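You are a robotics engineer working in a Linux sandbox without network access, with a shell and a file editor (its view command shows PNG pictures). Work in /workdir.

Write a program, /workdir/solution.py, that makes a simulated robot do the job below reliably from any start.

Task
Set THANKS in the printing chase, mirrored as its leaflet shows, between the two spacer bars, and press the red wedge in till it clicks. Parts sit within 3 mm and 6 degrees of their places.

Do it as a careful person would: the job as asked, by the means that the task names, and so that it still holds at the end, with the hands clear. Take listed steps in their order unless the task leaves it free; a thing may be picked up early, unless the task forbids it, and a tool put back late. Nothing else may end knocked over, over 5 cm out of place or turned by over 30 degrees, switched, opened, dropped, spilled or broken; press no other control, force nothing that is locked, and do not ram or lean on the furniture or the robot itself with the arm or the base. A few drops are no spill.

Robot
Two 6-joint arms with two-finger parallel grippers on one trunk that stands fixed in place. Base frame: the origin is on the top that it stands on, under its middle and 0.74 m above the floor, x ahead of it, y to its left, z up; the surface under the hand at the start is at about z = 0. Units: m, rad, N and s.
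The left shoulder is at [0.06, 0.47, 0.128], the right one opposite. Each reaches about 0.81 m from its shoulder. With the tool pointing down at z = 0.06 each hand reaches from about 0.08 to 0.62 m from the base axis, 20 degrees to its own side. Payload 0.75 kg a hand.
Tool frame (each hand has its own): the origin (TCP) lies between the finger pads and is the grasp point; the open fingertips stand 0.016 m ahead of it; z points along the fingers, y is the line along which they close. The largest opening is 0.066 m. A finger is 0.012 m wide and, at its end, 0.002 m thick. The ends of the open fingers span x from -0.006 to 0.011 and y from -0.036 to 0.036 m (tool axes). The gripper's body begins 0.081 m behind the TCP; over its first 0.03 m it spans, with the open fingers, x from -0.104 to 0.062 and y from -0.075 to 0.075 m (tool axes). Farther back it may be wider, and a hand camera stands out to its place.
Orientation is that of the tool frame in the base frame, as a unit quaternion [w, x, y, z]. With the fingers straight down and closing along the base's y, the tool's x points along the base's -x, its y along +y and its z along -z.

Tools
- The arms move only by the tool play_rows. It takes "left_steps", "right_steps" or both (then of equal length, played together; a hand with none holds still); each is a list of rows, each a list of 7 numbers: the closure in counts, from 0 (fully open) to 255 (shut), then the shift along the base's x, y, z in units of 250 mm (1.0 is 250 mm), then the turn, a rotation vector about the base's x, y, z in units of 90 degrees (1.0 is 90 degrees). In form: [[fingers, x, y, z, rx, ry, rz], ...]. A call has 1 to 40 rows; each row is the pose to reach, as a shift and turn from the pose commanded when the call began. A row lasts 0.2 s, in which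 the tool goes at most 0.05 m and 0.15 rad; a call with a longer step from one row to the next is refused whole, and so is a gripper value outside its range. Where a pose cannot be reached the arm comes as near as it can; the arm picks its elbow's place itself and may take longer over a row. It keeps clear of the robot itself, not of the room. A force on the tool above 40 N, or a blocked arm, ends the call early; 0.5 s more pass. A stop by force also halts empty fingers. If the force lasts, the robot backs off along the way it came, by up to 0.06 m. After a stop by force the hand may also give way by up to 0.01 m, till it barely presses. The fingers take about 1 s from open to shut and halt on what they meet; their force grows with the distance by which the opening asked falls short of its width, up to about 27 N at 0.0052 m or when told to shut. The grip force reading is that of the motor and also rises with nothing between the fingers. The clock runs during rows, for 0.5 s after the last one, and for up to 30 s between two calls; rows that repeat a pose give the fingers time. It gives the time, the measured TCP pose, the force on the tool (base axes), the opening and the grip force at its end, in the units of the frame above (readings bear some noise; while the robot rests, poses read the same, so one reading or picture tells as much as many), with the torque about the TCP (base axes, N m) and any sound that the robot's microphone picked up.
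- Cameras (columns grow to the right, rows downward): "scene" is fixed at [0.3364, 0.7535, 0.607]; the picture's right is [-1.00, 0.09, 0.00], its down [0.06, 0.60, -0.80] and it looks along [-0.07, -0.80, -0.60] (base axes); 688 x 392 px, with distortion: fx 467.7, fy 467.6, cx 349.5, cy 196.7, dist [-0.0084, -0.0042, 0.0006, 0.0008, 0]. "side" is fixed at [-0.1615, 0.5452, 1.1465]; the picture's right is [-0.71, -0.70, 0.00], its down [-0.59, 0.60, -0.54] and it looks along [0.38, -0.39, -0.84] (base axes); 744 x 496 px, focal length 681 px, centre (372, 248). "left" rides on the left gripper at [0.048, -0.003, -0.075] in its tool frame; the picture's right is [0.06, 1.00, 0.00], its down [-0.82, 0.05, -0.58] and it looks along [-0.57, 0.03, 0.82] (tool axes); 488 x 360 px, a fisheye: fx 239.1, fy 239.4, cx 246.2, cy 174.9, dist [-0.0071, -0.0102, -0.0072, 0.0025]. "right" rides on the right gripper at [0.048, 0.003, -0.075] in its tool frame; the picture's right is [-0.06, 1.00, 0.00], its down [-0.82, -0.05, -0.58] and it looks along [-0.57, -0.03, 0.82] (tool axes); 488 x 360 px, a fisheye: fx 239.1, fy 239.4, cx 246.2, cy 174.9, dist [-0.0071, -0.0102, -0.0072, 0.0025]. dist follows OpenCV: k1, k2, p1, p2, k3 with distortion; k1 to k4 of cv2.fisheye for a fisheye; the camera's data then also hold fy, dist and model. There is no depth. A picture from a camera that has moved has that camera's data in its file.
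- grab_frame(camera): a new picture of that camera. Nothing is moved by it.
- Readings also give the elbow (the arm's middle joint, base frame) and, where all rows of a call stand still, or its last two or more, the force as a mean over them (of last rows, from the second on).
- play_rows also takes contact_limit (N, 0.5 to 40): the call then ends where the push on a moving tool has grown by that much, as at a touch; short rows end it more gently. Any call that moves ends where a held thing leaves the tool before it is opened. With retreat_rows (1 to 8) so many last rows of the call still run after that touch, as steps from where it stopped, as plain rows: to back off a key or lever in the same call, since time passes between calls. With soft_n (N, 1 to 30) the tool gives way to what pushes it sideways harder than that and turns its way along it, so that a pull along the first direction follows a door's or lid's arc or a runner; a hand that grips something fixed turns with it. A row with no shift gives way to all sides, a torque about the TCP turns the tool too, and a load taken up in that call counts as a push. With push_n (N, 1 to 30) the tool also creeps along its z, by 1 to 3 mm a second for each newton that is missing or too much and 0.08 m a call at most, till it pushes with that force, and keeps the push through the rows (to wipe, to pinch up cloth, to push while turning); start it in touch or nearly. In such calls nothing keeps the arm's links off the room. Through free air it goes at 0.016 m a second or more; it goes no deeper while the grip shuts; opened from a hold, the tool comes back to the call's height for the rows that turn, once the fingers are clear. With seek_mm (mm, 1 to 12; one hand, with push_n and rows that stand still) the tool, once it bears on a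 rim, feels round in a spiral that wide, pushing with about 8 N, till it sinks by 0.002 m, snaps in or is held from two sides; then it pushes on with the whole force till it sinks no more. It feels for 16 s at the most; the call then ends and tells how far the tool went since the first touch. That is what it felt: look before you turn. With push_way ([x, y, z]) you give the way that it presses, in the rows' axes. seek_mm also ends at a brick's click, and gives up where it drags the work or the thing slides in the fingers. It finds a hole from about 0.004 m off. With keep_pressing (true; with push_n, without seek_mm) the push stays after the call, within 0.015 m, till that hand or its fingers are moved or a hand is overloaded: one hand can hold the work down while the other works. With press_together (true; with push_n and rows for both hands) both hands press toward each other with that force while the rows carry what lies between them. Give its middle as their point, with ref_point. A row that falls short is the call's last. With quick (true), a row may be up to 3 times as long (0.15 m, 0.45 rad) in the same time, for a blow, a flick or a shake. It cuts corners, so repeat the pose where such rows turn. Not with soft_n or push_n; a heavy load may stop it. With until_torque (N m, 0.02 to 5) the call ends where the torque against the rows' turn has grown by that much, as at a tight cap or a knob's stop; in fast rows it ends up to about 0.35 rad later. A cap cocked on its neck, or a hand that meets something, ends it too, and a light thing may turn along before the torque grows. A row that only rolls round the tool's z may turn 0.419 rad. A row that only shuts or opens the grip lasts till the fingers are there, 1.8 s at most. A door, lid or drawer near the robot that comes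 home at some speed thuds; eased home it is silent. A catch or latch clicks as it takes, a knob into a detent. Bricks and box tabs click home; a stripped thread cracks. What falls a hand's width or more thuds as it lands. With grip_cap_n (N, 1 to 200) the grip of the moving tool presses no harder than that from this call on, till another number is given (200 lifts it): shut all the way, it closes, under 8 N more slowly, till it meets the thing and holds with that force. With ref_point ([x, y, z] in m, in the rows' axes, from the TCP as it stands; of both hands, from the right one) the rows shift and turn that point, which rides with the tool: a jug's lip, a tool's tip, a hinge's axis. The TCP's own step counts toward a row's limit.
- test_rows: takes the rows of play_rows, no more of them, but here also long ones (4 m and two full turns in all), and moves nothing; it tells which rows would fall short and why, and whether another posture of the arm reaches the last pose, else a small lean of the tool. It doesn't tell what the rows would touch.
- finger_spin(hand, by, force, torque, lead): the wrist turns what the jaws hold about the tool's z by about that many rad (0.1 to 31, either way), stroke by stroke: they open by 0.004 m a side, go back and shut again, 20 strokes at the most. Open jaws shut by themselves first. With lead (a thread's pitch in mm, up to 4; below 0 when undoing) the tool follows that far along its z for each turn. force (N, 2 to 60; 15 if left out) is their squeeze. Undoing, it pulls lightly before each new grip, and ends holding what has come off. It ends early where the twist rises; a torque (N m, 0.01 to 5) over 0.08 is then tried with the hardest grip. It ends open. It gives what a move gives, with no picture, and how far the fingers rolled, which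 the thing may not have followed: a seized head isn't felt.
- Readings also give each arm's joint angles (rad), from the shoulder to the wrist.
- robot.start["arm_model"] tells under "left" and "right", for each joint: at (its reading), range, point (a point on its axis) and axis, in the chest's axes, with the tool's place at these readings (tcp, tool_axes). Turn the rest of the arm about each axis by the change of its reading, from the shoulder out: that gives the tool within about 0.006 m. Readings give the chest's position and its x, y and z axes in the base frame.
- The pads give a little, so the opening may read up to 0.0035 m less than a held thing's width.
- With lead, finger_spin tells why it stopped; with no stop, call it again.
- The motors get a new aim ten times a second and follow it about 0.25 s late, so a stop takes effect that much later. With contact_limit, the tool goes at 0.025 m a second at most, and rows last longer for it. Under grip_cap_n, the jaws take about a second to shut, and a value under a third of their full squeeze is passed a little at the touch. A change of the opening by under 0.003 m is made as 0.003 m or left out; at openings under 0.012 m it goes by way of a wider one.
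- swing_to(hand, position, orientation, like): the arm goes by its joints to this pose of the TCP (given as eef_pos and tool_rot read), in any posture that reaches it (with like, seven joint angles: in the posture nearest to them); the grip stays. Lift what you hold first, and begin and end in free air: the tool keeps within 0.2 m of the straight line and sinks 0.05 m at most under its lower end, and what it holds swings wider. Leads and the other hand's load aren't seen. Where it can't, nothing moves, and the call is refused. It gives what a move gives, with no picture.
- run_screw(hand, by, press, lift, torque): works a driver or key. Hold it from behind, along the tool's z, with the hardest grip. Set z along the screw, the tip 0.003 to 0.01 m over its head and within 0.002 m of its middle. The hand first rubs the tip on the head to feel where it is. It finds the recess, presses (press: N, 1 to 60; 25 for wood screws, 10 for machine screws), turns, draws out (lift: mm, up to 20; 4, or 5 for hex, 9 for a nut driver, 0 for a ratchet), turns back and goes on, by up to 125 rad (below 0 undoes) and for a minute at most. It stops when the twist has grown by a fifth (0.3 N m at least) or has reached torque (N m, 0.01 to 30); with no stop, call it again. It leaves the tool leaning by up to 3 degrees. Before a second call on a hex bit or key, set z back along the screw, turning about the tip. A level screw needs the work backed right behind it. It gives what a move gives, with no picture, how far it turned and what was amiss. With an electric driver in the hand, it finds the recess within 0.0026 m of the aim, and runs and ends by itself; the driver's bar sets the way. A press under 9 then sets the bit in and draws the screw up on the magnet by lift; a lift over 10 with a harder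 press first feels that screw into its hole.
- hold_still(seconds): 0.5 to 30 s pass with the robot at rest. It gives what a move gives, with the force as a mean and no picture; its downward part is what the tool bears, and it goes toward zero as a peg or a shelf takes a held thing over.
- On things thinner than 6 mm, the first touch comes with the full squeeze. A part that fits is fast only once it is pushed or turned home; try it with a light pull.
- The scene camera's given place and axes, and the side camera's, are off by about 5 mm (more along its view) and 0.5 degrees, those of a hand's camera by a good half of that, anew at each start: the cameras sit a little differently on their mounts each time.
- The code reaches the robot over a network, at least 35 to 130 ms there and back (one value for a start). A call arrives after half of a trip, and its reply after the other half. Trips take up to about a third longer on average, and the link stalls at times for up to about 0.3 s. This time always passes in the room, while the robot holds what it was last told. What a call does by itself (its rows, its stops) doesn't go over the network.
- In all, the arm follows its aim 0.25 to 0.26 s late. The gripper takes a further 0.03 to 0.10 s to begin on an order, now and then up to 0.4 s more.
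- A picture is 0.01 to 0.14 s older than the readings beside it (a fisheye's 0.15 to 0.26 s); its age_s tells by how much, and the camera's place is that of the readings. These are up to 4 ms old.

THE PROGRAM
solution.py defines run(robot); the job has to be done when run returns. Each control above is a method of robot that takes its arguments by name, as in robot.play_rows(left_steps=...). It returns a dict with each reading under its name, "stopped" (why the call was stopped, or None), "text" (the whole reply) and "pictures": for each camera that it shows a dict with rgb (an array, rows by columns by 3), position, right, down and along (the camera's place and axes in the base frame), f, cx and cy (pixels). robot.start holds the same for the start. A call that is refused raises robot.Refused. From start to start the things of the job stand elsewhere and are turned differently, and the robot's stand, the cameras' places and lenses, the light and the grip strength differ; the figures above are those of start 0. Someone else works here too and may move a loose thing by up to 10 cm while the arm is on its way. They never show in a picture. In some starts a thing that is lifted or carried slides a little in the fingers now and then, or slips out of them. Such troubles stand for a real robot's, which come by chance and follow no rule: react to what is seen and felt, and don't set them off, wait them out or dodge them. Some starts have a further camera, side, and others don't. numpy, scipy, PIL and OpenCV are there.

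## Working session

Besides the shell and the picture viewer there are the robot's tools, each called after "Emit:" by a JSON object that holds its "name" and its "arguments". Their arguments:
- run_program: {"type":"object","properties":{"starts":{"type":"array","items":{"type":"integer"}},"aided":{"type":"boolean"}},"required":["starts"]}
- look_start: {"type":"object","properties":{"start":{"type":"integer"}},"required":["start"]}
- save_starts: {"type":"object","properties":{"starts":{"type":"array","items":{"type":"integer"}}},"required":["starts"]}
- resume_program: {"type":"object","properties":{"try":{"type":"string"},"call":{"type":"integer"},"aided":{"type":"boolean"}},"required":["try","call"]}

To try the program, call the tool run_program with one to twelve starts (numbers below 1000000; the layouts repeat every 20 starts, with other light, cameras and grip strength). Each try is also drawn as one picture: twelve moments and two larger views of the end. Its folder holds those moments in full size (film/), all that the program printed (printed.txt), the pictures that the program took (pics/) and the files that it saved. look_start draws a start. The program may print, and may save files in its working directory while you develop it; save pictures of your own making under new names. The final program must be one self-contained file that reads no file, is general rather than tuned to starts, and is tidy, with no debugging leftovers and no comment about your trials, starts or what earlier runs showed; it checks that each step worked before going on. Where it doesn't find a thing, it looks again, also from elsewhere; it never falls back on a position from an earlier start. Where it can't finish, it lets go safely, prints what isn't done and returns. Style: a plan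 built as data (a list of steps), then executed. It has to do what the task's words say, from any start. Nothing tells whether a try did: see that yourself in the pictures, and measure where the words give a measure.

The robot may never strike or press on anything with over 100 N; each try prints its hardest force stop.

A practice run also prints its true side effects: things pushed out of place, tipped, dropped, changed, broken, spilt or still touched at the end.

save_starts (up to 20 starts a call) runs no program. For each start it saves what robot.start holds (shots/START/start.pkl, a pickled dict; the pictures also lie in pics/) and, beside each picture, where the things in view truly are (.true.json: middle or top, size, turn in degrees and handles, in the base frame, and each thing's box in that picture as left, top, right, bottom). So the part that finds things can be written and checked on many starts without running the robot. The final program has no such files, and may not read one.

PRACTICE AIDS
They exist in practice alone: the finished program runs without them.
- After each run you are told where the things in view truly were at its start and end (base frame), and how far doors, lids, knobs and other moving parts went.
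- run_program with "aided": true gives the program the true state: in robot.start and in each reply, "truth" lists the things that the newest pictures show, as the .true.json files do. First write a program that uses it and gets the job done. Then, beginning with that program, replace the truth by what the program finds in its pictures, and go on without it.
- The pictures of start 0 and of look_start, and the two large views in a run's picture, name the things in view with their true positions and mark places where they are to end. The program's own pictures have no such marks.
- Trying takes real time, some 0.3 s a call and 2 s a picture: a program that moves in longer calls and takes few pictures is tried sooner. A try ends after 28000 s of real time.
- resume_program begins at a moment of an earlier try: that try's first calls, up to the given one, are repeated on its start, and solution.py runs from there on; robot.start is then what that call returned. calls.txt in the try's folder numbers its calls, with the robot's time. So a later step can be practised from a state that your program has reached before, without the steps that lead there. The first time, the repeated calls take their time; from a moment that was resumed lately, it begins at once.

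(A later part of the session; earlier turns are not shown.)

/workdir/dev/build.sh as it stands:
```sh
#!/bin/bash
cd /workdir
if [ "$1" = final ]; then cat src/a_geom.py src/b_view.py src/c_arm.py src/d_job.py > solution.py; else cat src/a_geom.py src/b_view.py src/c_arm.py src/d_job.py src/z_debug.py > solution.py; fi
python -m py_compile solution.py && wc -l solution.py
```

```bash
cd /workdir; cat src/b_view.py
```

```text
# ---------------------------------------------------------------- pictures

class View:
    """One fisheye picture of a hand's camera, with the arm's joints and opening at the time."""

    def __init__(self, picture, hand, q, width, mount):
        self.hand, self.q, self.width = hand, q, width
        self.focus, self.centre = np.array([picture['f'], picture['fy']]), np.array([picture['cx'], picture['cy']])
        self.bend = np.r_[picture['dist'][::-1], 1]
        image = cv2.GaussianBlur(picture['rgb'].astype(np.float32), (0, 0), .6)
        hidden = np.ones(image.shape[:2], np.uint8)
        cv2.circle(hidden[1:-1, 1:-1], tuple(int(c) for c in self.centre), 252, 0, -1)
        ends = zip(FINGER_OUTLINE, np.roll(FINGER_OUTLINE, -1, 0))
        outline = np.vstack([np.linspace(a, b, 8) for a, b in ends]) + (0, width / 2, 0)
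        for side in (1, -1):
            cv2.fillPoly(hidden, [np.round(self.project(mount, outline * (1, side, 1))).astype(np.int32)], 1)
        self.hidden = cv2.dilate(hidden, np.ones((5, 5), np.uint8))
        seen = image[self.hidden == 0]
        seen = seen[(seen.max(1) > 40) & (seen.max(1) < 250)]
        cast_colour = np.median(seen / seen.mean(1, keepdims=True), 0)
        self.image = image / cast_colour

    def project(self, camera, points):
        v = (points - camera[:3, 3]) @ camera[:3, :3]
        radius = norm(v[..., :2], axis=-1, keepdims=True) + 1e-12
        angle = np.arctan2(radius, v[..., 2:])
        return self.centre + self.focus * v[..., :2] / radius * angle * np.polyval(self.bend, angle ** 2)

    def rays(self, camera, pixels):
        way = (pixels - self.centre) / self.focus
        angle = bent = norm(way, axis=-1, keepdims=True) + 1e-12
        for _ in range(6):
            angle = bent / np.polyval(self.bend, angle ** 2)
        return np.concatenate([np.sin(angle) * way / bent, np.cos(angle)], -1) @ camera[:3, :3].T

    def sample(self, pixels):
        """Colours at these pixels (an array of rows, columns, 2) and whether they are hidden."""
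        pixels = pixels.astype(np.float32)
        return (cv2.remap(self.image, pixels, None, cv2.INTER_LINEAR, borderMode=cv2.BORDER_REPLICATE),
                cv2.remap(self.hidden, pixels, None, cv2.INTER_NEAREST, borderValue=1) > 0)

    def normals(self, camera, points, ways):
        pixels = self.project(camera, points)
        along = self.project(camera, points + 1e-4 * ways) - pixels
        length = norm(along, axis=1, keepdims=True) + 1e-12
        return pixels, along[:, ::-1] * (1, -1) / length, length[:, 0]

    def edges(self, pixels, normals, change, reach, masked=True):
        """Search along each normal for the given change of colour: where it is, and a weight."""
        t = np.arange(-reach - 1., reach + 2.)
        lines = pixels[:, None] + t[:, None] * normals[:, None]
        beside = 1.2 * normals[:, None, ::-1] * (1, -1)
        colours, hidden = self.sample(lines)
        colours = (colours + self.sample(lines + beside)[0] + self.sample(lines - beside)[0]) / 3
        slope = np.diff((colours * change[:, None]).sum(2) / norm(change, axis=1)[:, None])
        before, here, after = slope[:, :-2], slope[:, 1:-1], slope[:, 2:]
        peaks = (here >= before) & (here > after) & ~(masked & (hidden[:, 1:-2] | hidden[:, 2:-1]))
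        t = t[1:-2] + .5
        merit = np.where(peaks, here, 0) * np.exp(-.5 * (t / (.8 * reach)) ** 2)
        at = np.arange(len(pixels)), merit.argmax(1)
        bend = np.minimum(before[at] - 2 * here[at] + after[at], -1e-6)
        shift = t[at[1]] + np.clip(.5 * (before[at] - after[at]) / bend, -.5, .5)
        weight = np.clip(here[at] / 12, 0, 1) * (here[at] > 3) * (merit[at] > 0)
        return pixels + shift[:, None] * normals, weight

    def match(self, camera, shape, G, bodies, reach):
        """The visible edge points of a shape at pose G: (points, found pixels, normals, weights)."""
        eye = camera[:3, 3]
        sharp, local = shape.outline(apply(inv(G), eye))
        points = apply(G, sharp)
        pixels, normals, length = self.normals(camera, points, shape.ways @ G[:3, :3].T)
        use = ~self.sample(pixels[None])[1][0] & (length > .03)
        local, points, pixels, normals, raised = (a[use] for a in (local, points, pixels, normals, shape.raised))
        across = pixels[:, None] + np.array([-2.5, -.15, .15, 2.5])[:, None] * normals[:, None]
        depth, colour = cast(bodies, eye, self.rays(camera, across.reshape(-1, 2)))
        depth, colour = depth.reshape(-1, 4)[:, 1:3] - norm(points - eye, axis=1)[:, None], colour.reshape(-1, 4, 3)
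        colour = np.where(np.isnan(colour), TABLE_COLOUR, colour)
        changes = np.diff(colour, axis=1)
        # Grey ground beside a coloured part may be lit or in shadow: only the hue is relied on there.
        coloured = colour[:, 1:3, 0] - colour[:, 1:3, 2] > 20
        changes -= changes.mean(2, keepdims=True) * (coloured[:, 0] != coloured[:, 1])[:, None, None]
        change = changes[:, 1]
        likeness = (changes * change[:, None]).sum(2)
        good = (np.abs(depth).min(1) < MM) & (norm(change, axis=1) > 40) & (likeness[:, 1] >= .99 * likeness.max(1))
        outward = self.project(camera, points + 1e-4 * shape.outs[use] @ G[:3, :3].T) - pixels
        ink_to_wood = np.sign((outward * normals).sum(1))[:, None] * np.subtract(COLOURS['wood'][0], INK_COLOUR)
        change = np.where(raised[:, None], ink_to_wood, change)
        good = np.where(raised, depth.min(1) > -MM, good)
        if good.sum() < 8:
            return None
        found, weight = self.edges(self.project(camera, apply(G, local[good])), normals[good], change[good], reach)
        return local[good], found, normals[good], weight

    def match_fingers(self, mount, reach):
        """Like match, for the dark fingers before a lighter ground, in the tool's axes."""
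        points = np.vstack([np.linspace(a, b, 20) for a, b in FINGER_EDGES]) + (0, self.width / 2, 0)
        ways = np.repeat(FINGER_EDGES[:, 1] - FINGER_EDGES[:, 0], 20, 0) * 30
        points, ways = np.vstack([points, points * (1, -1, 1)]), np.vstack([-ways, ways * (1, -1, 1)])
        pixels, normals, _ = self.normals(mount, points, ways)
        found, weight = self.edges(pixels, normals, np.ones((len(points), 3)), reach, masked=False)
        inside = self.sample((found - 3 * normals)[None])[0][0].mean(1)
        return points, found, normals, weight * (inside < np.percentile(inside, 25) * 2 + 15)

    def search(self, camera, shape, height, tint, yaws, count=1, cell=1.5 * MM):
        """The best places of a shape whose top is at this height, as (score, level pose)."""
        eye = camera[:3, 3]
        span = min(1.3 * (eye[2] - height), .24)
        steps = np.arange(-span, span, cell)
        middle = eye[:2] + camera[:2, 2] * (eye[2] - height) * .5
        xy = np.stack(np.meshgrid(steps, steps, indexing='ij'), -1) + middle
        colours, hidden = self.sample(self.project(camera, np.dstack([xy, np.full(xy.shape[:2], height)])))
        plan = colours @ np.float32(tint)
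        plan = np.where(hidden, 0, plan - np.median(plan[~hidden])).astype(np.float32)
        best, best_yaw = np.zeros(plan.shape), np.zeros(plan.shape)
        for yaw in yaws:
            stencil, area = stencil_of(shape, tint, yaw, cell)
            mean, square, product = (cv2.filter2D(a, -1, b, borderType=cv2.BORDER_CONSTANT)
                                     for a, b in ((plan, area), (plan * plan, area), (plan, stencil)))
            score = product / np.sqrt(np.maximum(square - mean * mean, 0) + 7 ** 2)
            best_yaw[score > best] = yaw
            best = np.maximum(best, score)
        hits = []
        for _ in range(count):
            at = np.unravel_index(best.argmax(), best.shape)
            G = flat(*xy[at], height - shape.high[2], best_yaw[at])
            hits.append((best[at], G))
            around = np.abs((xy - xy[at]) @ G[:2, :2]) < shape.high[:2] * 1.5 + 3 * MM
            best[around.all(2)] = 0
        return hits

    def silhouette(self, camera, shape, G):
        mask = np.zeros_like(self.hidden)
        for middle, half in zip(shape.middles, shape.halves):
            pixels = np.round(self.project(camera, apply(G, middle + half * CUBE))).astype(np.int32)
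            cv2.fillConvexPoly(mask, cv2.convexHull(pixels), 1)
        return mask & ~self.hidden & 1

    def patches(self, low, high, chroma):
        """Masks of the largest patches whose hue (0 red, 0.5 ochre) lies between low and high."""
        red, green, blue = self.image.transpose(2, 0, 1)
        hue = (green - blue) / np.maximum(red - blue, 1)
        mask = (red - blue > chroma) & (red - blue > .3 * red) & (hue > low) & (hue < high) & (self.hidden == 0)
        mask = cv2.morphologyEx(np.uint8(mask), cv2.MORPH_OPEN, np.ones((3, 3), np.uint8))
        _, labels, stats, _ = cv2.connectedComponentsWithStats(mask)
        return [np.uint8(labels == k + 1) for k in np.argsort(-stats[1:, 4])[:6] if stats[k + 1, 4] > 120]

    def cover(self, camera, shape, lie, patch):
        """The overlap and pose with which a shape, lying so on the table, best covers a patch."""
        def ground(mask):
            ray = self.rays(camera, np.mean(np.nonzero(mask)[::-1], 1))
            return (camera[:3, 3] + ray * (height - camera[2, 3]) / min(ray[2], -.1))[:2]

        height, best = FLOOR + apply(lie, shape.corners)[:, 2].mean(), (0, None)
        middle = ground(patch)
        for yaw in np.arange(0, 360, 10) * DEG:
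            place = middle
            for _ in range(2):
                G = flat(*place, FLOOR, yaw) @ lie
                mask = self.silhouette(camera, shape, G)
                if mask.any():
                    place = place + middle - ground(mask)
            best = max(best, ((mask & patch).sum() / (mask | patch).sum(), G), key=lambda hit: hit[0])
        return best


@functools.cache
def stencil_of(shape, tint, yaw, cell):
    """How a shape looks from above, scaled for a correlation, and the area that counts."""
    n = int((norm(shape.high[:2]) + 5 * MM) / cell)
    steps = np.arange(-n, n + 1) * cell
    xy = np.stack(np.meshgrid(steps, steps, indexing='ij'), -1) @ rot((0, 0, yaw))[:2, :2]
    rays = np.c_[xy.reshape(-1, 2), np.full(xy[..., 0].size, -5.)]
    colour = cast([(shape, pose())], np.array([0, 0, 5.]), rays / norm(rays, axis=1)[:, None])[1]
    colour = np.where(np.isnan(colour), TABLE_COLOUR, colour).reshape(*xy.shape[:2], 3)
    colour[shape.inked(xy / MM)] = INK_COLOUR
    look = cv2.GaussianBlur(colour @ tint, (0, 0), .6)
    area = (np.abs(xy) < shape.high[:2] + 4 * MM).all(2) * 1.
    area /= area.sum()
    look -= (look * area).sum()
    return np.float32(look * area / np.sqrt((look * look * area).sum())), np.float32(area)


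# ---------------------------------------------------------------- what is known of the world

class Part:
    """A thing, what it is on ('table', 'chase' or a hand; None if unknown) and its pose there."""

    def __init__(self, name, shape, on=None):
        self.name, self.shape, self.on, self.local = name, shape, on, pose()


class World:
    """A Kalman filter over the arms' errors and the chase's place, and the parts' poses.

    Each arm has six joint offsets, six sags under load, six errors of its camera's mount
    and six small errors of the tool's pose that fade as the arm moves on.
    """
    FIRST = {'left': 0, 'right': 24}
    OFFSET, SAG, MOUNT, FADING = (np.arange(6) + 6 * k for k in range(4))
    PLACE = np.arange(48, 51)
    FADING_SPREAD = np.repeat([.8 * MM, .25 * DEG], 3)
    ARM_SPREAD = np.r_[np.array([1.2, 1.8, 2, 2, 2.2, 3.5]) * DEG, 1e-4, .003, .004, .01, .01, 1e-4,
                       2.8 * MM, 1.6 * MM, 3.6 * MM, [.003] * 3, FADING_SPREAD]

    def __init__(self, start):
        self.chains = {hand: Chain(start, hand) for hand in self.FIRST}
        self.mounts, self.last_q = {}, {hand: np.zeros(6) for hand in self.FIRST}
        for hand in self.FIRST:
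            self.mounts[hand] = inv(self.chains[hand].home) @ camera_pose(start['pictures'][hand])
        self.x = np.zeros(51)
        self.P = np.diag(np.r_[self.ARM_SPREAD, self.ARM_SPREAD, .3, .3, .5] ** 2)
        self.chase = Part('chase', CHASE)
        self.parts = ([Part(name, shape) for name, shape in LETTERS.items()]
                      + [Part('bar', BAR), Part('bar', BAR), Part('wedge', WEDGE)])

    def mount(self, hand, x=None):
        return nudged(self.mounts[hand], (self.x if x is None else x)[self.FIRST[hand] + self.MOUNT])

    def frame(self, on, q=None, x=None):
        """The true pose of the table, the chase or a hand at joints q, and its motion with the state."""
        x, J = self.x if x is None else x, np.zeros((6, len(self.x)))
        if on == 'table':
            return pose(), J
        if on == 'chase':
            G = flat(*x[self.PLACE[:2]], 0, x[self.PLACE[2]])
            J[:, self.PLACE] = twists(G[:3, 3])[:, [0, 1, 5]]
            return G, J
        first, load = self.FIRST[on], self.chains[on].load(q)
        G, points, axes = self.chains[on].forward(q + x[first + self.OFFSET] + x[first + self.SAG] * load)
        J[:, first + self.OFFSET] = np.vstack([np.cross(points, axes).T, axes.T])
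        J[:, first + self.SAG] = J[:, first + self.OFFSET] * load
        J[:, first + self.FADING] = twists(G[:3, 3])
        return nudged(G, x[first + self.FADING]), J

    def joints_for(self, hand, goal, q):
        """The joint readings at which the tool is truly at goal, or None."""
        first, chain = self.FIRST[hand], self.chains[hand]
        true = chain.solve(nudged(goal, -self.x[first + self.FADING]), q + self.x[first + self.OFFSET])
        if true is None:
            return None
        q = true - self.x[first + self.OFFSET]
        for _ in range(2):
            q = true - self.x[first + self.OFFSET] - self.x[first + self.SAG] * chain.load(q)
        return q

    def where(self, part, q=None):
        return self.frame(part.on, q)[0] @ part.local

    def camera(self, view, x=None):
        G, J = self.frame(view.hand, view.q, x)
        C = G @ self.mount(view.hand, x)
        J[:, self.FIRST[view.hand] + self.MOUNT] = twists(C[:3, 3], G[:3, :3])
        return C, J

    def advance(self, view):
        """Let the fading errors and the chase's place grow less certain before a new picture."""
        keep = .97 * np.exp(-norm(view.q - self.last_q[view.hand]) / .8)
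        self.last_q[view.hand] = view.q
        at = self.FIRST[view.hand] + self.FADING
        self.x[at] *= keep
        self.P[at] *= keep
        self.P[:, at] *= keep
        self.P[at, at] += (1 - keep ** 2) * self.FADING_SPREAD ** 2
        self.unsettle_chase(.2 * MM)

    def unsettle_chase(self, distance):
        self.P[self.PLACE, self.PLACE] += (distance * np.array([1, 1, 8])) ** 2

    def fit(self, view, spreads, reaches=(8, 5, 3, 3), seed=None, fingers=False):
        """Fit the state, and the parts given with their spreads, to a picture; nothing is kept yet.

        seed is a pose of the chase to start from, where the state's own would be too far off.
        """
        parts, n = list(spreads), len(self.x)
        prior = np.zeros((n + 6 * len(parts),) * 2)
        prior[:n, :n] = inv(self.P)
        prior[n:, n:] = np.diag(np.concatenate([[]] + [spreads[part] for part in parts]) ** -2.)
        known = [p for p in self.parts + [self.chase] if p.on in ('table', 'chase', view.hand)]
        others = [p for p in known if p not in spreads]
        z, matches, errors, slack = np.zeros(len(prior)), {}, {}, {}

        def moved():
            return {p: p.local @ pose(own[:3], rot(own[3:])) for p, own in zip(parts, z[n:].reshape(-1, 6))}

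        if seed is not None and self.chase in spreads:
            z[self.PLACE] = np.r_[seed[:2, 3], yaw_of(seed)] - self.x[self.PLACE]
            reaches = (0, *reaches)
        for reach in reaches:
            for step in range(3):
                x = self.x + z[:n]
                C, J_camera = self.camera(view, x)
                frames = {on: self.frame(on, view.q, x) for on in ('table', 'chase', view.hand)}
                poses = {p: frames[p.on][0] @ G for p, G in moved().items()}
                if step == 0 and reach == 0:
                    pixels, normals, _ = view.normals(C, apply(seed, CHASE.points), CHASE.ways @ seed[:3, :3].T)
                    matches = {self.chase: (CHASE.points, pixels, normals, np.full(len(pixels), .01))}
                elif step == 0:
                    bodies = ([(p.shape, G) for p, G in poses.items()]
                              + [(p.shape, frames[p.on][0] @ p.local) for p in others])
                    matches = {p: view.match(C, p.shape, G, bodies, reach) for p, G in poses.items()}
                    matches[None] = view.match_fingers(self.mount(view.hand, x), reach) if fingers else None
                    matches = {p: found for p, found in matches.items() if found}
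                H, b = prior.copy(), prior @ z
                for part, (local, found, normals, weight) in matches.items():
                    G, J_frame = frames[part.on if part else view.hand]
                    points = apply(poses.get(part, G), local)
                    pixels = view.project(C, points)
                    errors[part] = ((pixels - found) * normals).sum(1)
                    slope = np.array([((view.project(C, points + e) - pixels) * normals).sum(1)
                                      for e in 1e-6 * np.eye(3)]).T / 1e-6
                    slack[part] = np.maximum(1, .7 * MM * norm(slope, axis=1))
                    slope = np.c_[slope, np.cross(points, slope)]
                    motion = np.zeros((6, len(z)))
                    motion[:, :n] = J_frame - J_camera
                    if part:
                        motion[:, n + 6 * parts.index(part) + np.arange(6)] = twists(poses[part][:3, 3], poses[part][:3, :3])
                    scale = max(.5, reach / 3 / (1 + step)) if reach else 1e3
                    slope_w = slope.T * (weight / (1 + (errors[part] / scale) ** 2))
                    H += motion.T @ (slope_w @ slope) @ motion
                    b += motion.T @ (slope_w @ errors[part])
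                z -= np.linalg.solve(H, b)
        quality = {p: ((np.abs(errors[p]) < slack[p]) & (found[3] > 0)).mean() for p, found in matches.items()}
        return Fit(self.x + z[:n], inv(H)[:n, :n], moved(), quality, matches)

    def observe(self, view, spreads, **options):
        """Fit and keep what the picture confirms; gives the parts confirmed and those refuted."""
        spreads, refuted = dict(spreads), []
        while True:
            fit = self.fit(view, spreads, **options)
            poor = [p for p in spreads if fit.quality.get(p, 1) < GOOD_FIT]
            if not poor:
                break
            refuted.append(min(poor, key=fit.quality.get))
            del spreads[refuted[-1]]
        self.x, self.P = fit.x, fit.P
        for part, G in fit.poses.items():
            part.local = G
        return [p for p in spreads if p in fit.quality], refuted


GOOD_FIT = .6  # share of a part's edge points that must lie on edges in the picture
Fit = collections.namedtuple('Fit', 'x P poses quality matches')
```

```bash
cd /workdir; cat src/c_arm.py; cat src/z_debug.py
```

```text
# ---------------------------------------------------------------- moving an arm

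class Setback(Exception):
    """A step did not go as meant; it can be tried afresh."""


DOWN = pose(turn=np.diag([-1., 1, -1]))   # the tool pointing down, closing along y
TIP = np.array([3.6, 0, 16]) * MM         # the middle of the fingertips, in the tool's axes
OPEN = 66 * MM


def pointing(x, y, z, yaw, lean=0.):
    """The tool's pose with its fingertips at x, y, z."""
    return flat(x, y, z, yaw) @ DOWN @ pose(turn=rot((0, lean, 0))) @ pose(-TIP)


def shifted(G, x=0., y=0., z=0.):
    return pose((x, y, z)) @ G


class Arm:
    """Steers a hand to true poses, allowing for the joints' friction and sag."""
    PLAY = np.array([3.3, 11.5, 3.5, 1.8, 0, 3.5]) * 1e-3     # how far a joint trails its aim, rad
    DROOP = np.array([0, 2.7, 2.4, 0, 0, 0]) * 1e-3   # rad per N m of the arm's weight
    GAIN, STILL, ALIGNED = .4, 1.5e-3, .5 * DEG

    def __init__(self, robot, world, hand):
        self.robot, self.world, self.hand, self.chain = robot, world, hand, world.chains[hand]
        self.closure, self.held = 0, None
        self.read(robot.start)
        self.aim = self.bearing(self.q)

    def bearing(self, q):
        """The aim at which the joints bear the arm's weight at q."""
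        return q - self.DROOP * self.chain.load(q)

    def read(self, reply):
        angles = np.array(reply[self.hand + '_joint angles'])[Chain.JOINTS]
        q = self.chain.solve(read_pose(reply, self.hand), angles)
        self.q = angles if q is None else q
        self.width, self.reply = reply[self.hand + '_width'], reply

    @property
    def tool(self):
        return self.world.frame(self.hand, self.q)[0]

    def look(self):
        picture = self.robot.grab_frame(camera=self.hand)['pictures'][self.hand]
        q = self.chain.solve(camera_pose(picture) @ inv(self.world.mounts[self.hand]), self.q)
        self.q = self.q if q is None else q
        view = View(picture, self.hand, self.q, self.width, self.world.mount(self.hand))
        self.world.advance(view)
        return view

    def joints(self, goal, margin=.1):
        """Joint angles for goal that keep this margin from their limits, or None."""
        seed = self.chain.zero.copy()
        axis = self.chain.axes[5]
        seed[5] += np.sign(axis[2]) * wrap(yaw_of(goal[:, 1:]) - yaw_of(self.chain.home[:, 1:]))
        q = self.world.joints_for(self.hand, goal, seed)
        if q is None:
            return None
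        q[5] = wrap(q[5])
        low, high = self.chain.range.T
        elbow_bent = q[2] > .5 + margin
        return q if elbow_bent and (q > low + margin).all() and (q < high - margin).all() else None

    def send(self, rows, **options):
        reply = self.robot.play_rows(**{self.hand + '_steps': [[float(v) for v in row] for row in rows]}, **options)
        self.read(reply)
        return reply

    def follow(self, path, touching=False):
        """Play joint poses as rows, each aimed ahead by the joints' play."""
        anchor, lead, aims, far = self.q, self.aim - self.bearing(self.q), [], norm(path[-1] - self.q) > .15
        for q in path:
            moving = np.abs(q - anchor) > self.STILL
            lead, anchor = np.where(moving, self.PLAY * np.sign(q - anchor), lead), np.where(moving, q, anchor)
            if not aims:
                aims.append(self.bearing(self.q) + lead)
            aims.append(self.bearing(q) + lead)
        driven, origin = anchor != self.q, self.chain.forward(self.aim)[0]
        steps = [gap(self.chain.forward(aim)[0], origin) / np.repeat([.25, np.pi / 2], 3) for aim in aims + aims[-1:]]
        stopped = self.send([[self.closure, *step] for step in steps])['stopped']
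        if stopped:
            self.aim = self.bearing(self.q)
            raise Setback(f'the {self.hand} arm was stopped: {stopped}')
        found = aims[-1] - self.bearing(self.q)
        expected = np.where(driven, lead, np.clip(found, -self.PLAY, self.PLAY))
        touching = touching or self.pressing()
        self.aim = aims[-1] + (0 if touching else .7 if far else self.GAIN) * (expected - found)

    def pressing(self):
        return self.reply[self.hand + '_force'][2] > 5.5

    def move(self, goal, pace=25 * MM, touching=False):
        """Go to goal in a straight line, easing in and out."""
        end = self.joints(goal, margin=0)
        if end is None:
            raise Setback(f'a place is out of the {self.hand} arm\'s reach')
        start, q, path = self.q, self.q, []
        origin = self.tool[:3, 3]
        n = int(max(norm(goal[:3, 3] - origin) / pace, np.abs(end - start).sum() / .14, norm(gap(goal, self.tool)[3:]) / .065)) + 1
        for t in (1 - np.cos(np.pi * np.arange(1, n + 1) / n)) / 2:
            between = start + t * (end - start)
            turn = self.world.frame(self.hand, between)[0][:3, :3]
            q = self.world.joints_for(self.hand, pose(origin + t * (goal[:3, 3] - origin), turn), between)
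            path.append(between if q is None else q)
        for leg in np.array_split(np.array(path), n // 26 + 1):
            self.follow(leg, touching)

    def miss(self, goal):
        """How far the fingertips, and things a little beside them, are from goal."""
        error = gap(goal, self.tool)
        return max(norm(error[:2]), .6 * abs(error[2]), .05 * norm(error[3:]))

    def settle(self, goal, within=.4 * MM, tries=5, pace=25 * MM):
        for _ in range(tries):
            if self.miss(goal) < within:
                return
            aligned = norm(gap(goal, self.tool)[3:]) < self.ALIGNED
            self.move(pose(goal[:3, 3], self.tool[:3, :3]) if aligned else goal, pace)

    def grip(self, width):
        self.closure = int(np.clip(round(255 * (1 - width / OPEN)), 0, 255))
        return self.send([[self.closure, 0, 0, 0, 0, 0, 0]] * 2)

    def lowest(self, G):
        """The height of the fingertips or of what they hold, with the tool at G."""
        points = TIP[None] if not self.held else np.vstack([TIP, apply(self.held.local, self.held.shape.corners)])
        return apply(G, points)[:, 2].min()

    def rise(self, height):
        goal = shifted(self.tool, z=height - self.lowest(self.tool))
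        for _ in range(3):
            if self.lowest(self.tool) < height - 4 * MM:
                self.move(goal, 8 * MM)

    def travel(self, goal, height=50 * MM):
        """Go to goal over everything on the table, turning well away from the leaflet."""
        self.rise(height)
        above = shifted(goal, z=max(0, height - self.lowest(goal)))
        end = self.joints(above, margin=0)
        if end is not None and abs(end[5] - self.q[5]) > 1:
            half = self.world.frame(self.hand, (self.q + end) / 2)[0]
            half[:3, 3] = (self.tool[:3, 3] + above[:3, 3]) / 2
            half[0, 3] = min(half[0, 3], .33)
            self.move(half)
        self.move(above)
        if above[2, 3] > goal[2, 3] + MM:
            self.move(goal, 8 * MM)

    def park(self):
        side = 1 if self.hand == 'left' else -1
        spot = pointing(.25, .34 * side, .17, -side * np.pi / 2)
        if norm(self.tool[:2, 3] - spot[:2, 3]) > 20 * MM:
            self.travel(spot, .09)




# ======== debug harness
import pickle, traceback, time, os
np.set_printoptions(precision=2, suppress=True, linewidth=200)
_LOG = open('dbg.txt', 'w'); _CALLS = []; _VIEWS = []; _S = dict(n=0, truth=None)
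def _p(*a): print(*a, file=_LOG, flush=True)
def _fmt(G): return '(%.1f %.1f %.1f y%.1f t%.1f)' % (*G[:3, 3] * 1e3, yaw_of(G) / DEG, np.arccos(min(1, abs(G[2, 2]))) / DEG)
def _wrap(cls, name, show):
    f = getattr(cls, name)
    def g(self, *a, **k):
        _p('>', name, show(self, *a, **k)); return f(self, *a, **k)
    setattr(cls, name, g); return f, g
_follow = Arm.follow
def _follow2(self, path, *a):
    q0, s0 = self.q, self.aim
    try: _follow(self, path, *a)
    finally:
        _CALLS.append(dict(h=self.hand, q0=q0, s0=s0, path=np.array(path), q1=self.q, s1=self.aim, held=bool(self.held)))
        e = gap(self.tool, self.world.frame(self.hand, path[-1])[0])
        _p('   c%d mv' % _S['n'], self.hand[0], len(path), _fmt(self.tool), 'err', e[:3] * 1e3, (e[3:] / DEG), 'F', np.array(self.reply[self.hand + '_force']), 'w %.1f' % (self.width * 1e3))
Arm.follow = _follow2
_send = Arm.send
def _send2(self, rows, **o):
    r = _send(self, rows, **o); _S['n'] += 1
    ex = {k: v for k, v in r.items() if not (k.startswith(('left_', 'right_', 'chest')) or 'allow a turn' in k or k in ('stopped', 'text', 'time_s', 'truth', 'pictures'))}
    if ex or r['stopped']: _p('   !!', r['stopped'], ex)
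    if not np.any(np.array(rows)[:, 1:]): _p('   c%d still' % _S['n'], self.closure, o, 'w %.1f' % (self.width * 1e3), r[self.hand + '_finger_force'], _fmt(self.tool), np.array(r[self.hand + '_force']))
    return r
Arm.send = _send2
_vinit = View.__init__
def _vinit2(self, picture, hand, q, width, mount):
    _vinit(self, picture, hand, q, width, mount); _S['n'] += 1; self.no = len(_VIEWS)
    _VIEWS.append(dict(pic=picture, hand=hand, q=q, width=width, call=_S['n'], truth=_S['truth']))
View.__init__ = _vinit2
_fit = World.fit
def _fit2(self, view, spreads, **k):
    _VIEWS[view.no].setdefault('fits', []).append(dict(x=self.x.copy(), P=self.P.copy(), k=k, parts=[(p.name, p.on, p.local.copy(), spreads.get(p)) for p in self.parts + [self.chase]]))
    f = _fit(self, view, spreads, **k); out = []
    for p, q in f.quality.items():
        out.append('%s %.2f/%d' % (p.name if p else 'fing', q, len(f.matches[p][0])) + (' ' + (_fmt(f.poses[p]) if p is not self.chase else str(f.x[48:] * [1e3, 1e3, 1 / DEG])) if p else ''))
        if p and p.on == view.hand: out[-1] += ' =' + _fmt(inv(self.frame('chase', None, f.x)[0]) @ self.frame(p.on, view.q, f.x)[0] @ f.poses[p])
    _p('   c%d v%d' % (_S['n'], view.no), ' | '.join(out))
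    im = cv2.resize(view.image[:, :, ::-1].clip(0, 255).astype(np.uint8), None, fx=2, fy=2, interpolation=cv2.INTER_CUBIC); C = self.camera(view, f.x)[0]
    for p, (loc, found, n, w) in f.matches.items():
        G = self.frame(p.on, view.q, f.x)[0] @ f.poses[p] if p else self.frame(view.hand, view.q, f.x)[0]
        uv = view.project(C, apply(G, loc)); r = ((uv - found) * n).sum(1)
        for u, rr, ww in zip(uv, r, w): cv2.circle(im, tuple(np.round((u + .5) * 2 - .5).astype(int).tolist()), 1, (0, 255, 0) if abs(rr) < 1 and ww > 0 else (255, 0, 255), -1)
    cv2.imwrite('v%03d.jpg' % view.no, im)
    return f
World.fit = _fit2
for _n, _s in dict(pick=lambda s, p, g: (p.name, _fmt(s.world.where(p)), g.arm.hand, _fmt(g.local), g.opening, g.direct, round(g.cost, 1)), stage=lambda s, a: '', place=lambda s, a, *r, **k: (a.held.name, a.hand),
                   release=lambda s, a, *r, **k: _fmt(inv(s.world.where(s.chase)) @ a.tool @ a.held.local), locate=lambda s, n, *r, **k: n).items():
    _wrap(Job, _n, _s)
_run = run
class _Robot:
    def __init__(s, r): s.r = r; s.start = r.start; s.Refused = r.Refused
    def __getattr__(s, n):
        def f(**k):
            r = getattr(s.r, n)(**k)
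            if r.get('truth'):
                _S['truth'] = r['truth']
                ch = [t for t in r['truth'] if 'chase' in t['name']]
                if ch: _p('      truth', ' '.join('%s(%d %d %d y%d t%d)' % (t['name'].replace('letter ', '')[:3], *np.round((np.array(t['centre']) - ch[0]['centre']) * 1e3 + [0, 0, 10]), t['yaw'], t['tilt']) for t in r['truth']
                                        if any(w in t['name'] for w in ('letter', 'bar', 'wedge')) and abs(t['centre'][0] - ch[0]['centre'][0]) < .07 and abs(t['centre'][1] - ch[0]['centre'][1]) < .1), 'chase', ch[0]['centre'], ch[0]['yaw'])
            return r
        return f
_STATES = []; _RESUME = None
def _save(job, label):
    w = job.world
    _STATES.append(dict(call=_S['n'], label=label, x=w.x.copy(), P=w.P.copy(), last_q=dict(w.last_q), parts=[{k: v for k, v in vars(p).items() if k != 'shape'} for p in w.parts + [w.chase]],
                        arms=[dict(closure=a.closure, aim=a.aim, q=a.q, width=a.width, held=w.parts.index(a.held) if a.held else None) for a in job.arms]))
def _stepper(k, f):
    def g(job, *a):
        _save(job, k); _p('>> step', k, f.__name__, a[:1], 'call', _S['n']); return f(job, *a)
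    g.__name__ = f.__name__
    return g
PLAN[:] = [(_stepper(k, s[0]), *s[1:]) for k, s in enumerate(PLAN)]
_jinit = Job.__init__
def _jinit2(self, robot):
    if not _RESUME: return _jinit(self, robot)
    start, st = _RESUME; robot.start = start; _jinit(self, robot); w = self.world; _S['n'] = st['call']
    w.x, w.P, w.last_q = st['x'], st['P'], st['last_q']
    for p, d in zip(w.parts + [w.chase], st['parts']): vars(p).update(d)
    for a, d in zip(self.arms, st['arms']): vars(a).update(d); a.held = None if d['held'] is None else w.parts[d['held']]
    del PLAN[:st['label']]
Job.__init__ = _jinit2
def run(robot):
    robot = _Robot(robot)
    try: _run(robot)
    except Exception: traceback.print_exc(file=_LOG); print(traceback.format_exc()[-600:])
    finally:
        _LOG.flush(); pickle.dump(dict(states=_STATES, calls=_CALLS, views=_VIEWS, start={k: v for k, v in robot.start.items()}), open('log.pkl', 'wb'))
```

```bash
cd /workdir; cat src/d_job.py
```

```text
# ---------------------------------------------------------------- the job

# How far a part may be from where it is thought to be, in its own axes.
RESTING = np.array([6 * MM, 6 * MM, 2 * MM, .3 * DEG, .3 * DEG, 10 * DEG])
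SEATED = np.array([1.5 * MM, 1.5 * MM, .3 * MM, .2 * DEG, .2 * DEG, 2 * DEG])
HELD = np.array([2 * MM, 1.5 * MM, 1.2 * MM, .7 * DEG, .7 * DEG, 1 * DEG])
FIXED = np.full(6, 1e-6)

SYMMETRIC = ('H', 'N', 'S', 'bar', 'wedge')
WORD = 'SKNAHT'  # from the robot's left to its right

Grip = collections.namedtuple('Grip', 'arm local size opening direct cost')


def clearance(points, bodies):
    """The least distance of points from bodies; below zero inside one."""
    least = 1.
    for shape, G in bodies:
        beyond = np.abs(apply(inv(G), points)[:, None] - shape.middles) - shape.halves
        least = min(least, (norm(np.maximum(beyond, 0), axis=2) + np.minimum(beyond.max(2), 0)).min())
    return least


def finger_points(opening):
    points = [(x, side * (opening / 2 / MM + out), 16 - up)
              for up in (0, 4, 8, 13, 19, 26) for x in np.linspace(-1.3 - .36 * up, 8.8 + .2 * up, 4)
              for out in (0, 2 + .44 * up) for side in (1, -1)]
    return np.array(points) * MM


def leaflet_overlap(G):
    """How far the hand's body may reach into the room that the leaning leaflet can take up."""
    body = apply(G, [(x, y * side, -.085) for x, y in ((-.104, .04), (.062, .04), (0, .075)) for side in (1, -1)])
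    return max(0, (body[:, 0] - .47 - .55 * body[:, 2]).max())


class Job:
    def __init__(self, robot):
        self.world = World(robot.start)
        self.left, self.right = self.arms = [Arm(robot, self.world, hand) for hand in ('left', 'right')]
        self.chase = self.world.chase

    def use(self, arm):
        for other in self.arms:
            if other is not arm:
                other.park()

    def bodies(self, but=None):
        return [(p.shape, self.world.where(p)) for p in self.world.parts + [self.chase]
                if p is not but and p.on in ('table', 'chase')]

    # -- seeing

    def find_chase(self, view, fingers=False):
        world, camera = self.world, self.world.camera(view)[0]
        turn = world.x[world.PLACE[2]] if self.chase.on else 0
        yaws = np.round(turn / (5 * DEG) + np.arange(-3, 4)) * 5 * DEG
        score, seed = max((view.search(camera, CHASE, z, (.33, .33, .33), yaws, cell=2 * MM)[0]
                           for z in (.005, .02, .035)), key=lambda hit: hit[0])
        was, self.chase.on = self.chase.on, 'chase'
        if self.chase in world.observe(view, {self.chase: FIXED}, reaches=(12, 8, 5, 3, 3), seed=seed, fingers=fingers)[0]:
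            return True
        self.chase.on = was
        return False

    def calibrate(self, hand):
        """Learn an arm's errors from pictures of its fingers and of the chase."""
        arm, world = getattr(self, hand), self.world
        side = 1 if hand == 'left' else -1
        self.use(arm)
        for y in (.04, .08, -.01):
            y = side * y if not self.chase.on else side * max(.02, y - .04 + side * world.x[world.PLACE[1]])
            arm.travel(pointing(.33, y, .13, 0), .1)
            world.observe(arm.look(), {}, reaches=(16, 12, 8, 4, 3), fingers=True)
            if self.find_chase(arm.look(), fingers=True):
                break
        else:
            raise Setback('the chase was not found')
        x, y = world.x[world.PLACE[:2]]
        for dx, dy, z, yaw, lean in ((0, .03, .09, -45, 0), (0, .05, .08, -90, 0), (0, .03, .09, -170, 0),
                                     (0, .2, .12, -90, 0), (-.12, .03, .07, -90, 0), (0, .08, .05, -90, 0)):
            goal = pointing(x + dx, side * max(.02, side * y + dy), z, side * yaw * DEG, lean * DEG)
            arm.travel(goal)
            world.observe(arm.look(), {self.chase: FIXED}, reaches=(12, 8, 5, 3, 3), fingers=True)

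    def survey(self, view):
        """Find the loose parts in a picture; gives those that were seen."""
        world, camera, hits = self.world, self.world.camera(view)[0], []
        for name, shape in LETTERS.items():
            yaws = np.arange(-180, 0 if name in SYMMETRIC else 180, 10) * DEG
            hits += [(score - .68, shape, G) for score, G in view.search(camera, shape, FLOOR + .023, (.6, .4, -1), yaws)]
        hits += [(score - .6, BAR, G) for score, G in view.search(camera, BAR, FLOOR + .016, (1, 0, -1), np.arange(-90, 90, 4) * DEG, 2)]
        for patch in view.patches(-.2, .15, 25):
            covers = [view.cover(camera, WEDGE, lie, patch) for lie in WEDGE_LIES]
            score, G = max(covers, key=lambda hit: hit[0])
            hits.append((score - .7, WEDGE, G))
        before, spreads = {p: (p.on, p.local) for p in world.parts}, {}
        for merit, shape, G in sorted(hits, key=lambda hit: -hit[0]):
            free = [p for p in world.parts if p.shape is shape and p.on in ('table', None) and p not in spreads]
            taken = [(p.shape, world.where(p)) for p in world.parts if p in spreads or p.on == 'chase']
            if merit < 0 or not free or G[0, 3] > .5 or norm(G[:2, 3] - camera[:2, 3]) > .25 or clearance(apply(G, shape.corners.mean(0)[None]), taken) < 2 * MM:
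                continue
            part = min(free, key=lambda p: norm(p.local[:2, 3] - G[:2, 3]) if p.on else 15 * MM)
            part.on, part.local = 'table', G
            spreads[part] = np.abs(G[:3, :3].T) @ RESTING.reshape(2, 3).T
            spreads[part] = spreads[part].T.ravel()
        seen = world.observe(view, spreads, reaches=(10, 6, 4, 3))[0]
        for part in spreads:
            if part not in seen:
                part.on, part.local = before[part]
        return seen

    def refit(self, arm, part):
        """Measure a resting part again from close by."""
        part.local = shifted(part.local, z=FLOOR - apply(part.local, part.shape.corners)[:, 2].min())
        spread = (np.abs(part.local[:3, :3].T) @ RESTING.reshape(2, 3).T).T.ravel()
        return part in self.world.observe(arm.look(), {part: spread}, reaches=(12, 8, 5, 3, 3))[0]

    def look_from(self, arm, x, y):
        self.use(arm)
        side = 1 if arm is self.left else -1
        arm.travel(pointing(x, side * max(.03, side * (y + self.world.x[self.world.PLACE[1]])), .15, -side * np.pi / 2))
        self.survey(arm.look())

    def look_over(self, hand, spots):
        for x, y in spots:
            self.look_from(getattr(self, hand), x, y)

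    def locate(self, name):
        def known():
            return [p for p in self.world.parts if p.name == name and p.on == 'table']

        spots = [(self.left, .33, .28), (self.left, .33, .2), (self.left, .22, .1), (self.left, .2, .26), (self.left, .37, .14),
                 (self.right, .35, -.28), (self.right, .35, -.2), (self.right, .22, -.1)]
        for spot in spots if name in LETTERS else spots[5:] + spots[:5]:
            if known():
                break
            self.look_from(*spot)
        if not known():
            raise Setback(f'{name} was not found')
        return min(known(), key=lambda p: abs(p.local[1, 3] - self.world.x[self.world.PLACE[1]]))

    def watch_chase(self, arm):
        """Measure the chase, what is in it and what the hand holds."""
        spreads = {p: SEATED for p in self.world.parts if p.on == 'chase'}
        spreads[self.chase] = FIXED
        if arm.held:
            spreads[arm.held] = HELD
        return self.world.observe(arm.look(), spreads)

    # -- gripping

    def slots(self, part, place):
        x, y = place
        return [flat(x * MM, y * MM, BED * MM, yaw * DEG) for yaw in ((-90, 90) if part.name in SYMMETRIC else (-90,))]

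    def choose_grip(self, part, place):
        G, shape, options = self.world.where(part), part.shape, []
        others, chase = self.bodies(but=part), self.world.where(self.chase)
        depth = {'bar': 6.5, 'wedge': 7.5}.get(part.name, 7.5) * MM
        for turn in (0, 2) + ((1, 3) if part.name in LETTERS else ()):
            size = 2 * shape.halves[-1][1 - turn % 2]
            for along in {'bar': (36, 45), 'wedge': (0,)}.get(part.name, (0, 4, -4)):
                local = flat(yaw=turn * np.pi / 2) @ pointing(-along * MM, 0, shape.high[2] - depth, 0)
                for arm in self.arms:
                    q = arm.joints(G @ local)
                    if q is None or arm.joints(shifted(G @ local, z=.05)) is None:
                        continue
                    direct = turn % 2 == 0 and self.choose_slot(arm, part, local, place) is not None
                    for spare in (12 * MM, 7 * MM):
                        room = clearance(apply(G @ local, finger_points(size + spare)), others)
                        cost = (5 * (not direct) + 3 * max(0, 2.5 - room / MM) + leaflet_overlap(G @ local) / (5 * MM)
                                + .5 * (spare < 10 * MM) + .1 * abs(along) + .3 * abs(q[5]) + turn % 2)
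                        options.append(Grip(arm, local, size, size + spare, direct, cost))
        if not options:
            raise Setback(f'{part.name} is out of reach')
        return min(options, key=lambda grip: grip.cost)

    def choose_slot(self, arm, part, local, place):
        chase, options = self.world.where(self.chase), []
        for slot in self.slots(part, place):
            q = arm.joints(shifted(chase @ slot @ local, z=.04), margin=.12)
            if q is not None:
                options.append((abs(q[5]), slot))
        return min(options, key=lambda option: option[0])[1] if options else None

    def pick(self, part, grip):
        arm, world = grip.arm, self.world
        self.use(arm)
        arm.rise(50 * MM)
        arm.grip(OPEN)
        before = world.where(part)
        arm.travel(shifted(before @ grip.local, z=.04))
        if not self.refit(arm, part) or norm(gap(world.where(part), before)[:2]) > 8 * MM:
            part.on = None
            self.survey(arm.look())
            raise Setback(f'{part.name} has moved')
        arm.grip(grip.opening)
        arm.settle(shifted(world.where(part) @ grip.local, z=15 * MM), 1.5 * MM, 3, 8 * MM)
        if not self.refit(arm, part):
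            part.on = None
            raise Setback(f'{part.name} has moved')
        goal = world.where(part) @ grip.local
        arm.settle(shifted(goal, z=14 * MM), 1.2 * MM, 3)
        arm.settle(goal, .9 * MM, 4, 5 * MM)
        arm.grip(0)
        if not -4.5 * MM < arm.width - grip.size < 2 * MM:
            arm.grip(grip.opening)
            part.on = None
            raise Setback(f'{part.name} was missed')
        arm.held, part.on, part.local = part, arm.hand, inv(arm.tool) @ world.where(part)
        arm.rise(46 * MM)

    def release(self, arm, on, spare=6 * MM):
        part = arm.held
        G = inv(self.world.frame(on)[0]) @ arm.tool @ part.local
        arm.grip(arm.width + 2 * MM + spare)
        arm.held, part.on = None, on
        part.local = flat(*G[:2, 3], BED * MM if on == 'chase' else FLOOR, yaw_of(G))

    def stage(self, arm):
        """Set the held part down on the bare table where both hands reach."""
        part, others = arm.held, self.bodies()
        options = []
        for y in np.arange(-.06, .07, .02):
            for yaw in (-90, 90):
                G = flat(.19, y, 1 * MM, yaw * DEG)
                q = arm.joints(G @ inv(part.local))
                if q is not None:
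                    options.append((abs(q[5]) + 5 * abs(y) + 200 * max(0, .05 - clearance(G[None, :3, 3], others)), G))
        G = min(options, key=lambda option: option[0])[1]
        arm.travel(shifted(G @ inv(part.local), z=45 * MM), 46 * MM)
        self.watch_chase(arm)
        arm.settle(G @ inv(part.local), MM, 2, 8 * MM)
        self.release(arm, 'table')
        arm.rise(50 * MM)

    def place(self, arm, place, way):
        """Lower the held part into the chase by these offsets from its place."""
        part, world = arm.held, self.world
        slot = self.choose_slot(arm, part, inv(part.local), place)

        def goal(x, y, z):
            return world.where(self.chase) @ shifted(slot, x * MM, y * MM, z * MM) @ inv(part.local)

        arm.travel(goal(*way[0][:2], 34), 46 * MM)
        self.watch_chase(arm)
        for x, y, z, kind in way:
            if kind == 'push':
                arm.settle(goal(x, y, z), .6 * MM, 2, 3 * MM)
                world.unsettle_chase(MM)
            elif kind == 'look':
                arm.settle(goal(x, y, z), 1.2 * MM, 3, 5 * MM)
                self.watch_chase(arm)
            elif kind == 'aim':
                arm.settle(goal(x, y, z), .6 * MM, 6, 5 * MM)
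            else:
                for dx, dy in ((0, 0), (0, 0), (0, 1.5), (0, -1.5), (1.5, 0), (-1.5, 0)):
                    arm.move(goal(x + dx, y + dy, z), 3 * MM)
                    if gap(arm.tool, goal(x, y, z))[2] < 2.5 * MM:
                        break
                else:
                    arm.rise(46 * MM)
                    raise Setback(f'{part.name} did not go in')

    def fetch(self, name, place):
        while True:
            part = self.locate(name)
            grip = self.choose_grip(part, place)
            self.pick(part, grip)
            if grip.direct:
                return grip.arm
            self.stage(grip.arm)

    # -- the steps

    def set_part(self, name, place, way):
        arm = self.fetch(name, place)
        self.place(arm, place, way)
        self.release(arm, 'chase', 3 * MM)
        arm.rise(50 * MM)
        arm.grip(OPEN)
        self.watch_chase(arm)

    def lock(self, place, way):
        arm = self.fetch('wedge', place)
        self.place(arm, place, way)
        reply = arm.send([[arm.closure, 0, 0, 0, 0, 0, 0]] * 10, push_n=25, seek_mm=3)
        arm.aim = arm.bearing(arm.q)
        print([l for l in reply['text'].splitlines() if not l.startswith(('left', 'right', 'chest'))])
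        self.watch_chase(arm)
        self.release(arm, 'chase')
        arm.rise(60 * MM)
        arm.rise(60 * MM)
        arm.grip(OPEN)
        self.watch_chase(arm)

    def withdraw(self):
        for arm in self.arms:
            arm.park()


WEDGE_LIES = [pose(), pose((0, .017, .01), rot((np.pi / 2, 0, 0)))]


def letter_place(name):
    before = WORD[:WORD.index(name)]
    return FAR - 34, SIDE - sum(GLYPHS[other][0] for other in before) - GLYPHS[name][0] / 2


FAR_BAR = [(-5, 0, 12, 'look'), (-5, 0, 11, 'aim'), (-5, 0, 2, 'enter'), (0, 0, 2, 'push')]
BESIDE = [(-4, -4, 11, 'look'), (-4, -4, 4, 'enter'), (0, 0, 4, 'push')]
LAST = [(-4, -4, 11, 'look'), (-4, 0, 11, 'push'), (-4, -.7, 11, 'aim'), (-4, -.7, 4, 'enter'), (0, -.7, 4, 'push')]
NEAR_BAR = [(0, 0, 12, 'look'), (0, 0, 11, 'aim'), (0, 0, 3, 'enter')]
LOCKING = [(-10, 0, 11, 'look'), (.5, 0, 11, 'push'), (0, 0, 11, 'look'), (-.5, 0, 10.5, 'aim')]
PLAN = [
    (Job.calibrate, 'left'),
    (Job.look_over, 'left', [(.33, .2), (.33, .28)]),
    (Job.calibrate, 'right'),
    (Job.look_over, 'right', [(.35, -.2), (.35, -.28)]),
    (Job.set_part, 'bar', (FAR - 7, 0), FAR_BAR),
    *[(Job.set_part, name, letter_place(name), LAST if name == WORD[-1] else BESIDE) for name in WORD],
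    (Job.set_part, 'bar', (NEAR + 9, 0), NEAR_BAR),
    (Job.lock, (FAR - 78, 0), LOCKING),
    (Job.withdraw,),
]


def run(robot):
    job = Job(robot)
    for action, *arguments in PLAN:
        for attempt in range(4):
            try:
                action(job, *arguments)
                break
            except Setback as setback:
                print(setback)
                if any(arm.held for arm in job.arms):
                    return
        else:
            return
```

```bash
cd /workdir; tail -n 40 runs/016_start19/dbg.txt | cut -c1-260; grep -n '!!' runs/016_start3/dbg.txt | cut -c1-600; cat dev/resume.py dev/tail.sh; ls runs; cat runs/016_start3/printed.txt
```

```text
    action(job, *arguments)
    ~~~~~~^^^^^^^^^^^^^^^^^
  File "solution.py", line 1169, in g
    _save(job, k); _p('>> step', k, f.__name__, a[:1], 'call', _S['n']); return f(job, *a)
                                                                                ~^^^^^^^^^
  File "solution.py", line 1031, in set_part
    arm = self.fetch(name, place)
  File "solution.py", line 1023, in fetch
    self.pick(part, grip)
    ~~~~~~~~~^^^^^^^^^^^^
  File "solution.py", line 1106, in g
    _p('>', name, show(self, *a, **k)); return f(self, *a, **k)
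                                               ~^^^^^^^^^^^^^^^
  File "solution.py", line 952, in pick
    arm.settle(shifted(world.where(part) @ grip.local, z=15 * MM), 1.5 * MM, 3, 8 * MM)
    ~~~~~~~~~~^^^^^^^^^^^^^^^^^^^^^^^^^^^^^^^^^^^^^^^^^^^^^^^^^^^^^^^^^^^^^^^^^^^^^^^^^
  File "solution.py", line 716, in settle
    self.move(pose(goal[:3, 3], self.tool[:3, :3]) if aligned else goal, pace)
    ~~~~~~~~~^^^^^^^^^^^^^^^^^^^^^^^^^^^^^^^^^^^^^^^^^^^^^^^^^^^^^^^^^^^^^^^^^
  File "solution.py", line 704, in move
    self.follow(leg, touching)
    ~~~~~~~~~~~^^^^^^^^^^^^^^^
  File "solution.py", line 1111, in _follow2
    try: _follow(self, path, *a)
         ~~~~~~~^^^^^^^^^^^^^^^^
  File "solution.py", line 678, in follow
    stopped = self.send([[self.closure, *step] for step in steps])['stopped']
              ~~~~~~~~~^^^^^^^^^^^^^^^^^^^^^^^^^^^^^^^^^^^^^^^^^^^
  File "solution.py", line 1119, in _send2
    r = _send(self, rows, **o); _S['n'] += 1
  File "solution.py", line 663, in send
    reply = self.robot.play_rows(**{self.hand + '_steps': [[float(v) for v in row] for row in rows]}, **options)
  File "solution.py", line 1154, in f
    r = getattr(s.r, n)(**k)
           ~~~~~~~~~~~~^^
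Refused: row 1 steps farther than a row can; nothing moved
687:   !! stopped in row 10 (right hand): it sank and bears again, or is held from two sides; the commanded pose is now the measured one {'the right tool went since the first touch': [-0.0011, -0.0013, -0.0011], 'heard': 'snap', 'stopped in row 10 (right hand)': 'it sank and bears again, or is held from two sides; the commanded pose is now the measured one'}
# resume.py RUN STEP : build solution.py that goes on from that step; prints the call number
import sys,pickle,base64,os
L=pickle.load(open(f'/workdir/runs/{sys.argv[1]}/log.pkl','rb')); st=[s for s in L['states'] if s['label']==int(sys.argv[2])][int(sys.argv[3]) if len(sys.argv)>3 else 0]
start={k:v for k,v in L['start'].items() if k not in('truth','text')}
start['pictures']={h:{k:v for k,v in p.items() if k!='rgb'} for h,p in start['pictures'].items()}
os.system('/workdir/dev/build.sh')
open('/workdir/solution.py','a').write('\nimport base64\n_RESUME = pickle.loads(base64.b64decode(%r))\n'%base64.b64encode(pickle.dumps((start,st))))
print('call',st['call'])
#!/bin/bash
# tail.sh RUN 'awk regex of first line' NTH COUNT
awk -v pat="$2" -v nth="${3:-1}" '$0~pat{n++} n>=nth' /workdir/runs/$1/dbg.txt | awk '/truth/{if($0==last)next; last=$0; if(!ENVIRON["ALL"]){gsub(/[a-z] b\([^)]*\) /,"")}; sub(/ *truth/,"   T:")} {print}' | sed -e 's/  */ /g' -e 's/\[ /[/g' | if [ -z "$ALL" ]; then sed -E 's/[SKNAHT] [01]\.[0-9]+\/[0-9]+ \([^)]*\) \| //g'; else cat; fi | cut -c1-${W:-250} | head -${4:-50}
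002_start8
003_start0
004_start10
004_start5
005_start10
006_start10
007_start10
007_start8
008_start19
009_start19
010_start19
011_start19
012_start19
013_start19
014_start19
015_start0
015_start1
015_start19
015_start3
016_start19
016_start3
['time_s: 570.1', 'the right tool went since the first touch: [-0.0011, -0.0013, -0.0011]', 'heard: snap', 'stopped in row 10 (right hand): it sank and bears again, or is held from two sides; the commanded pose is now the measured one']
```

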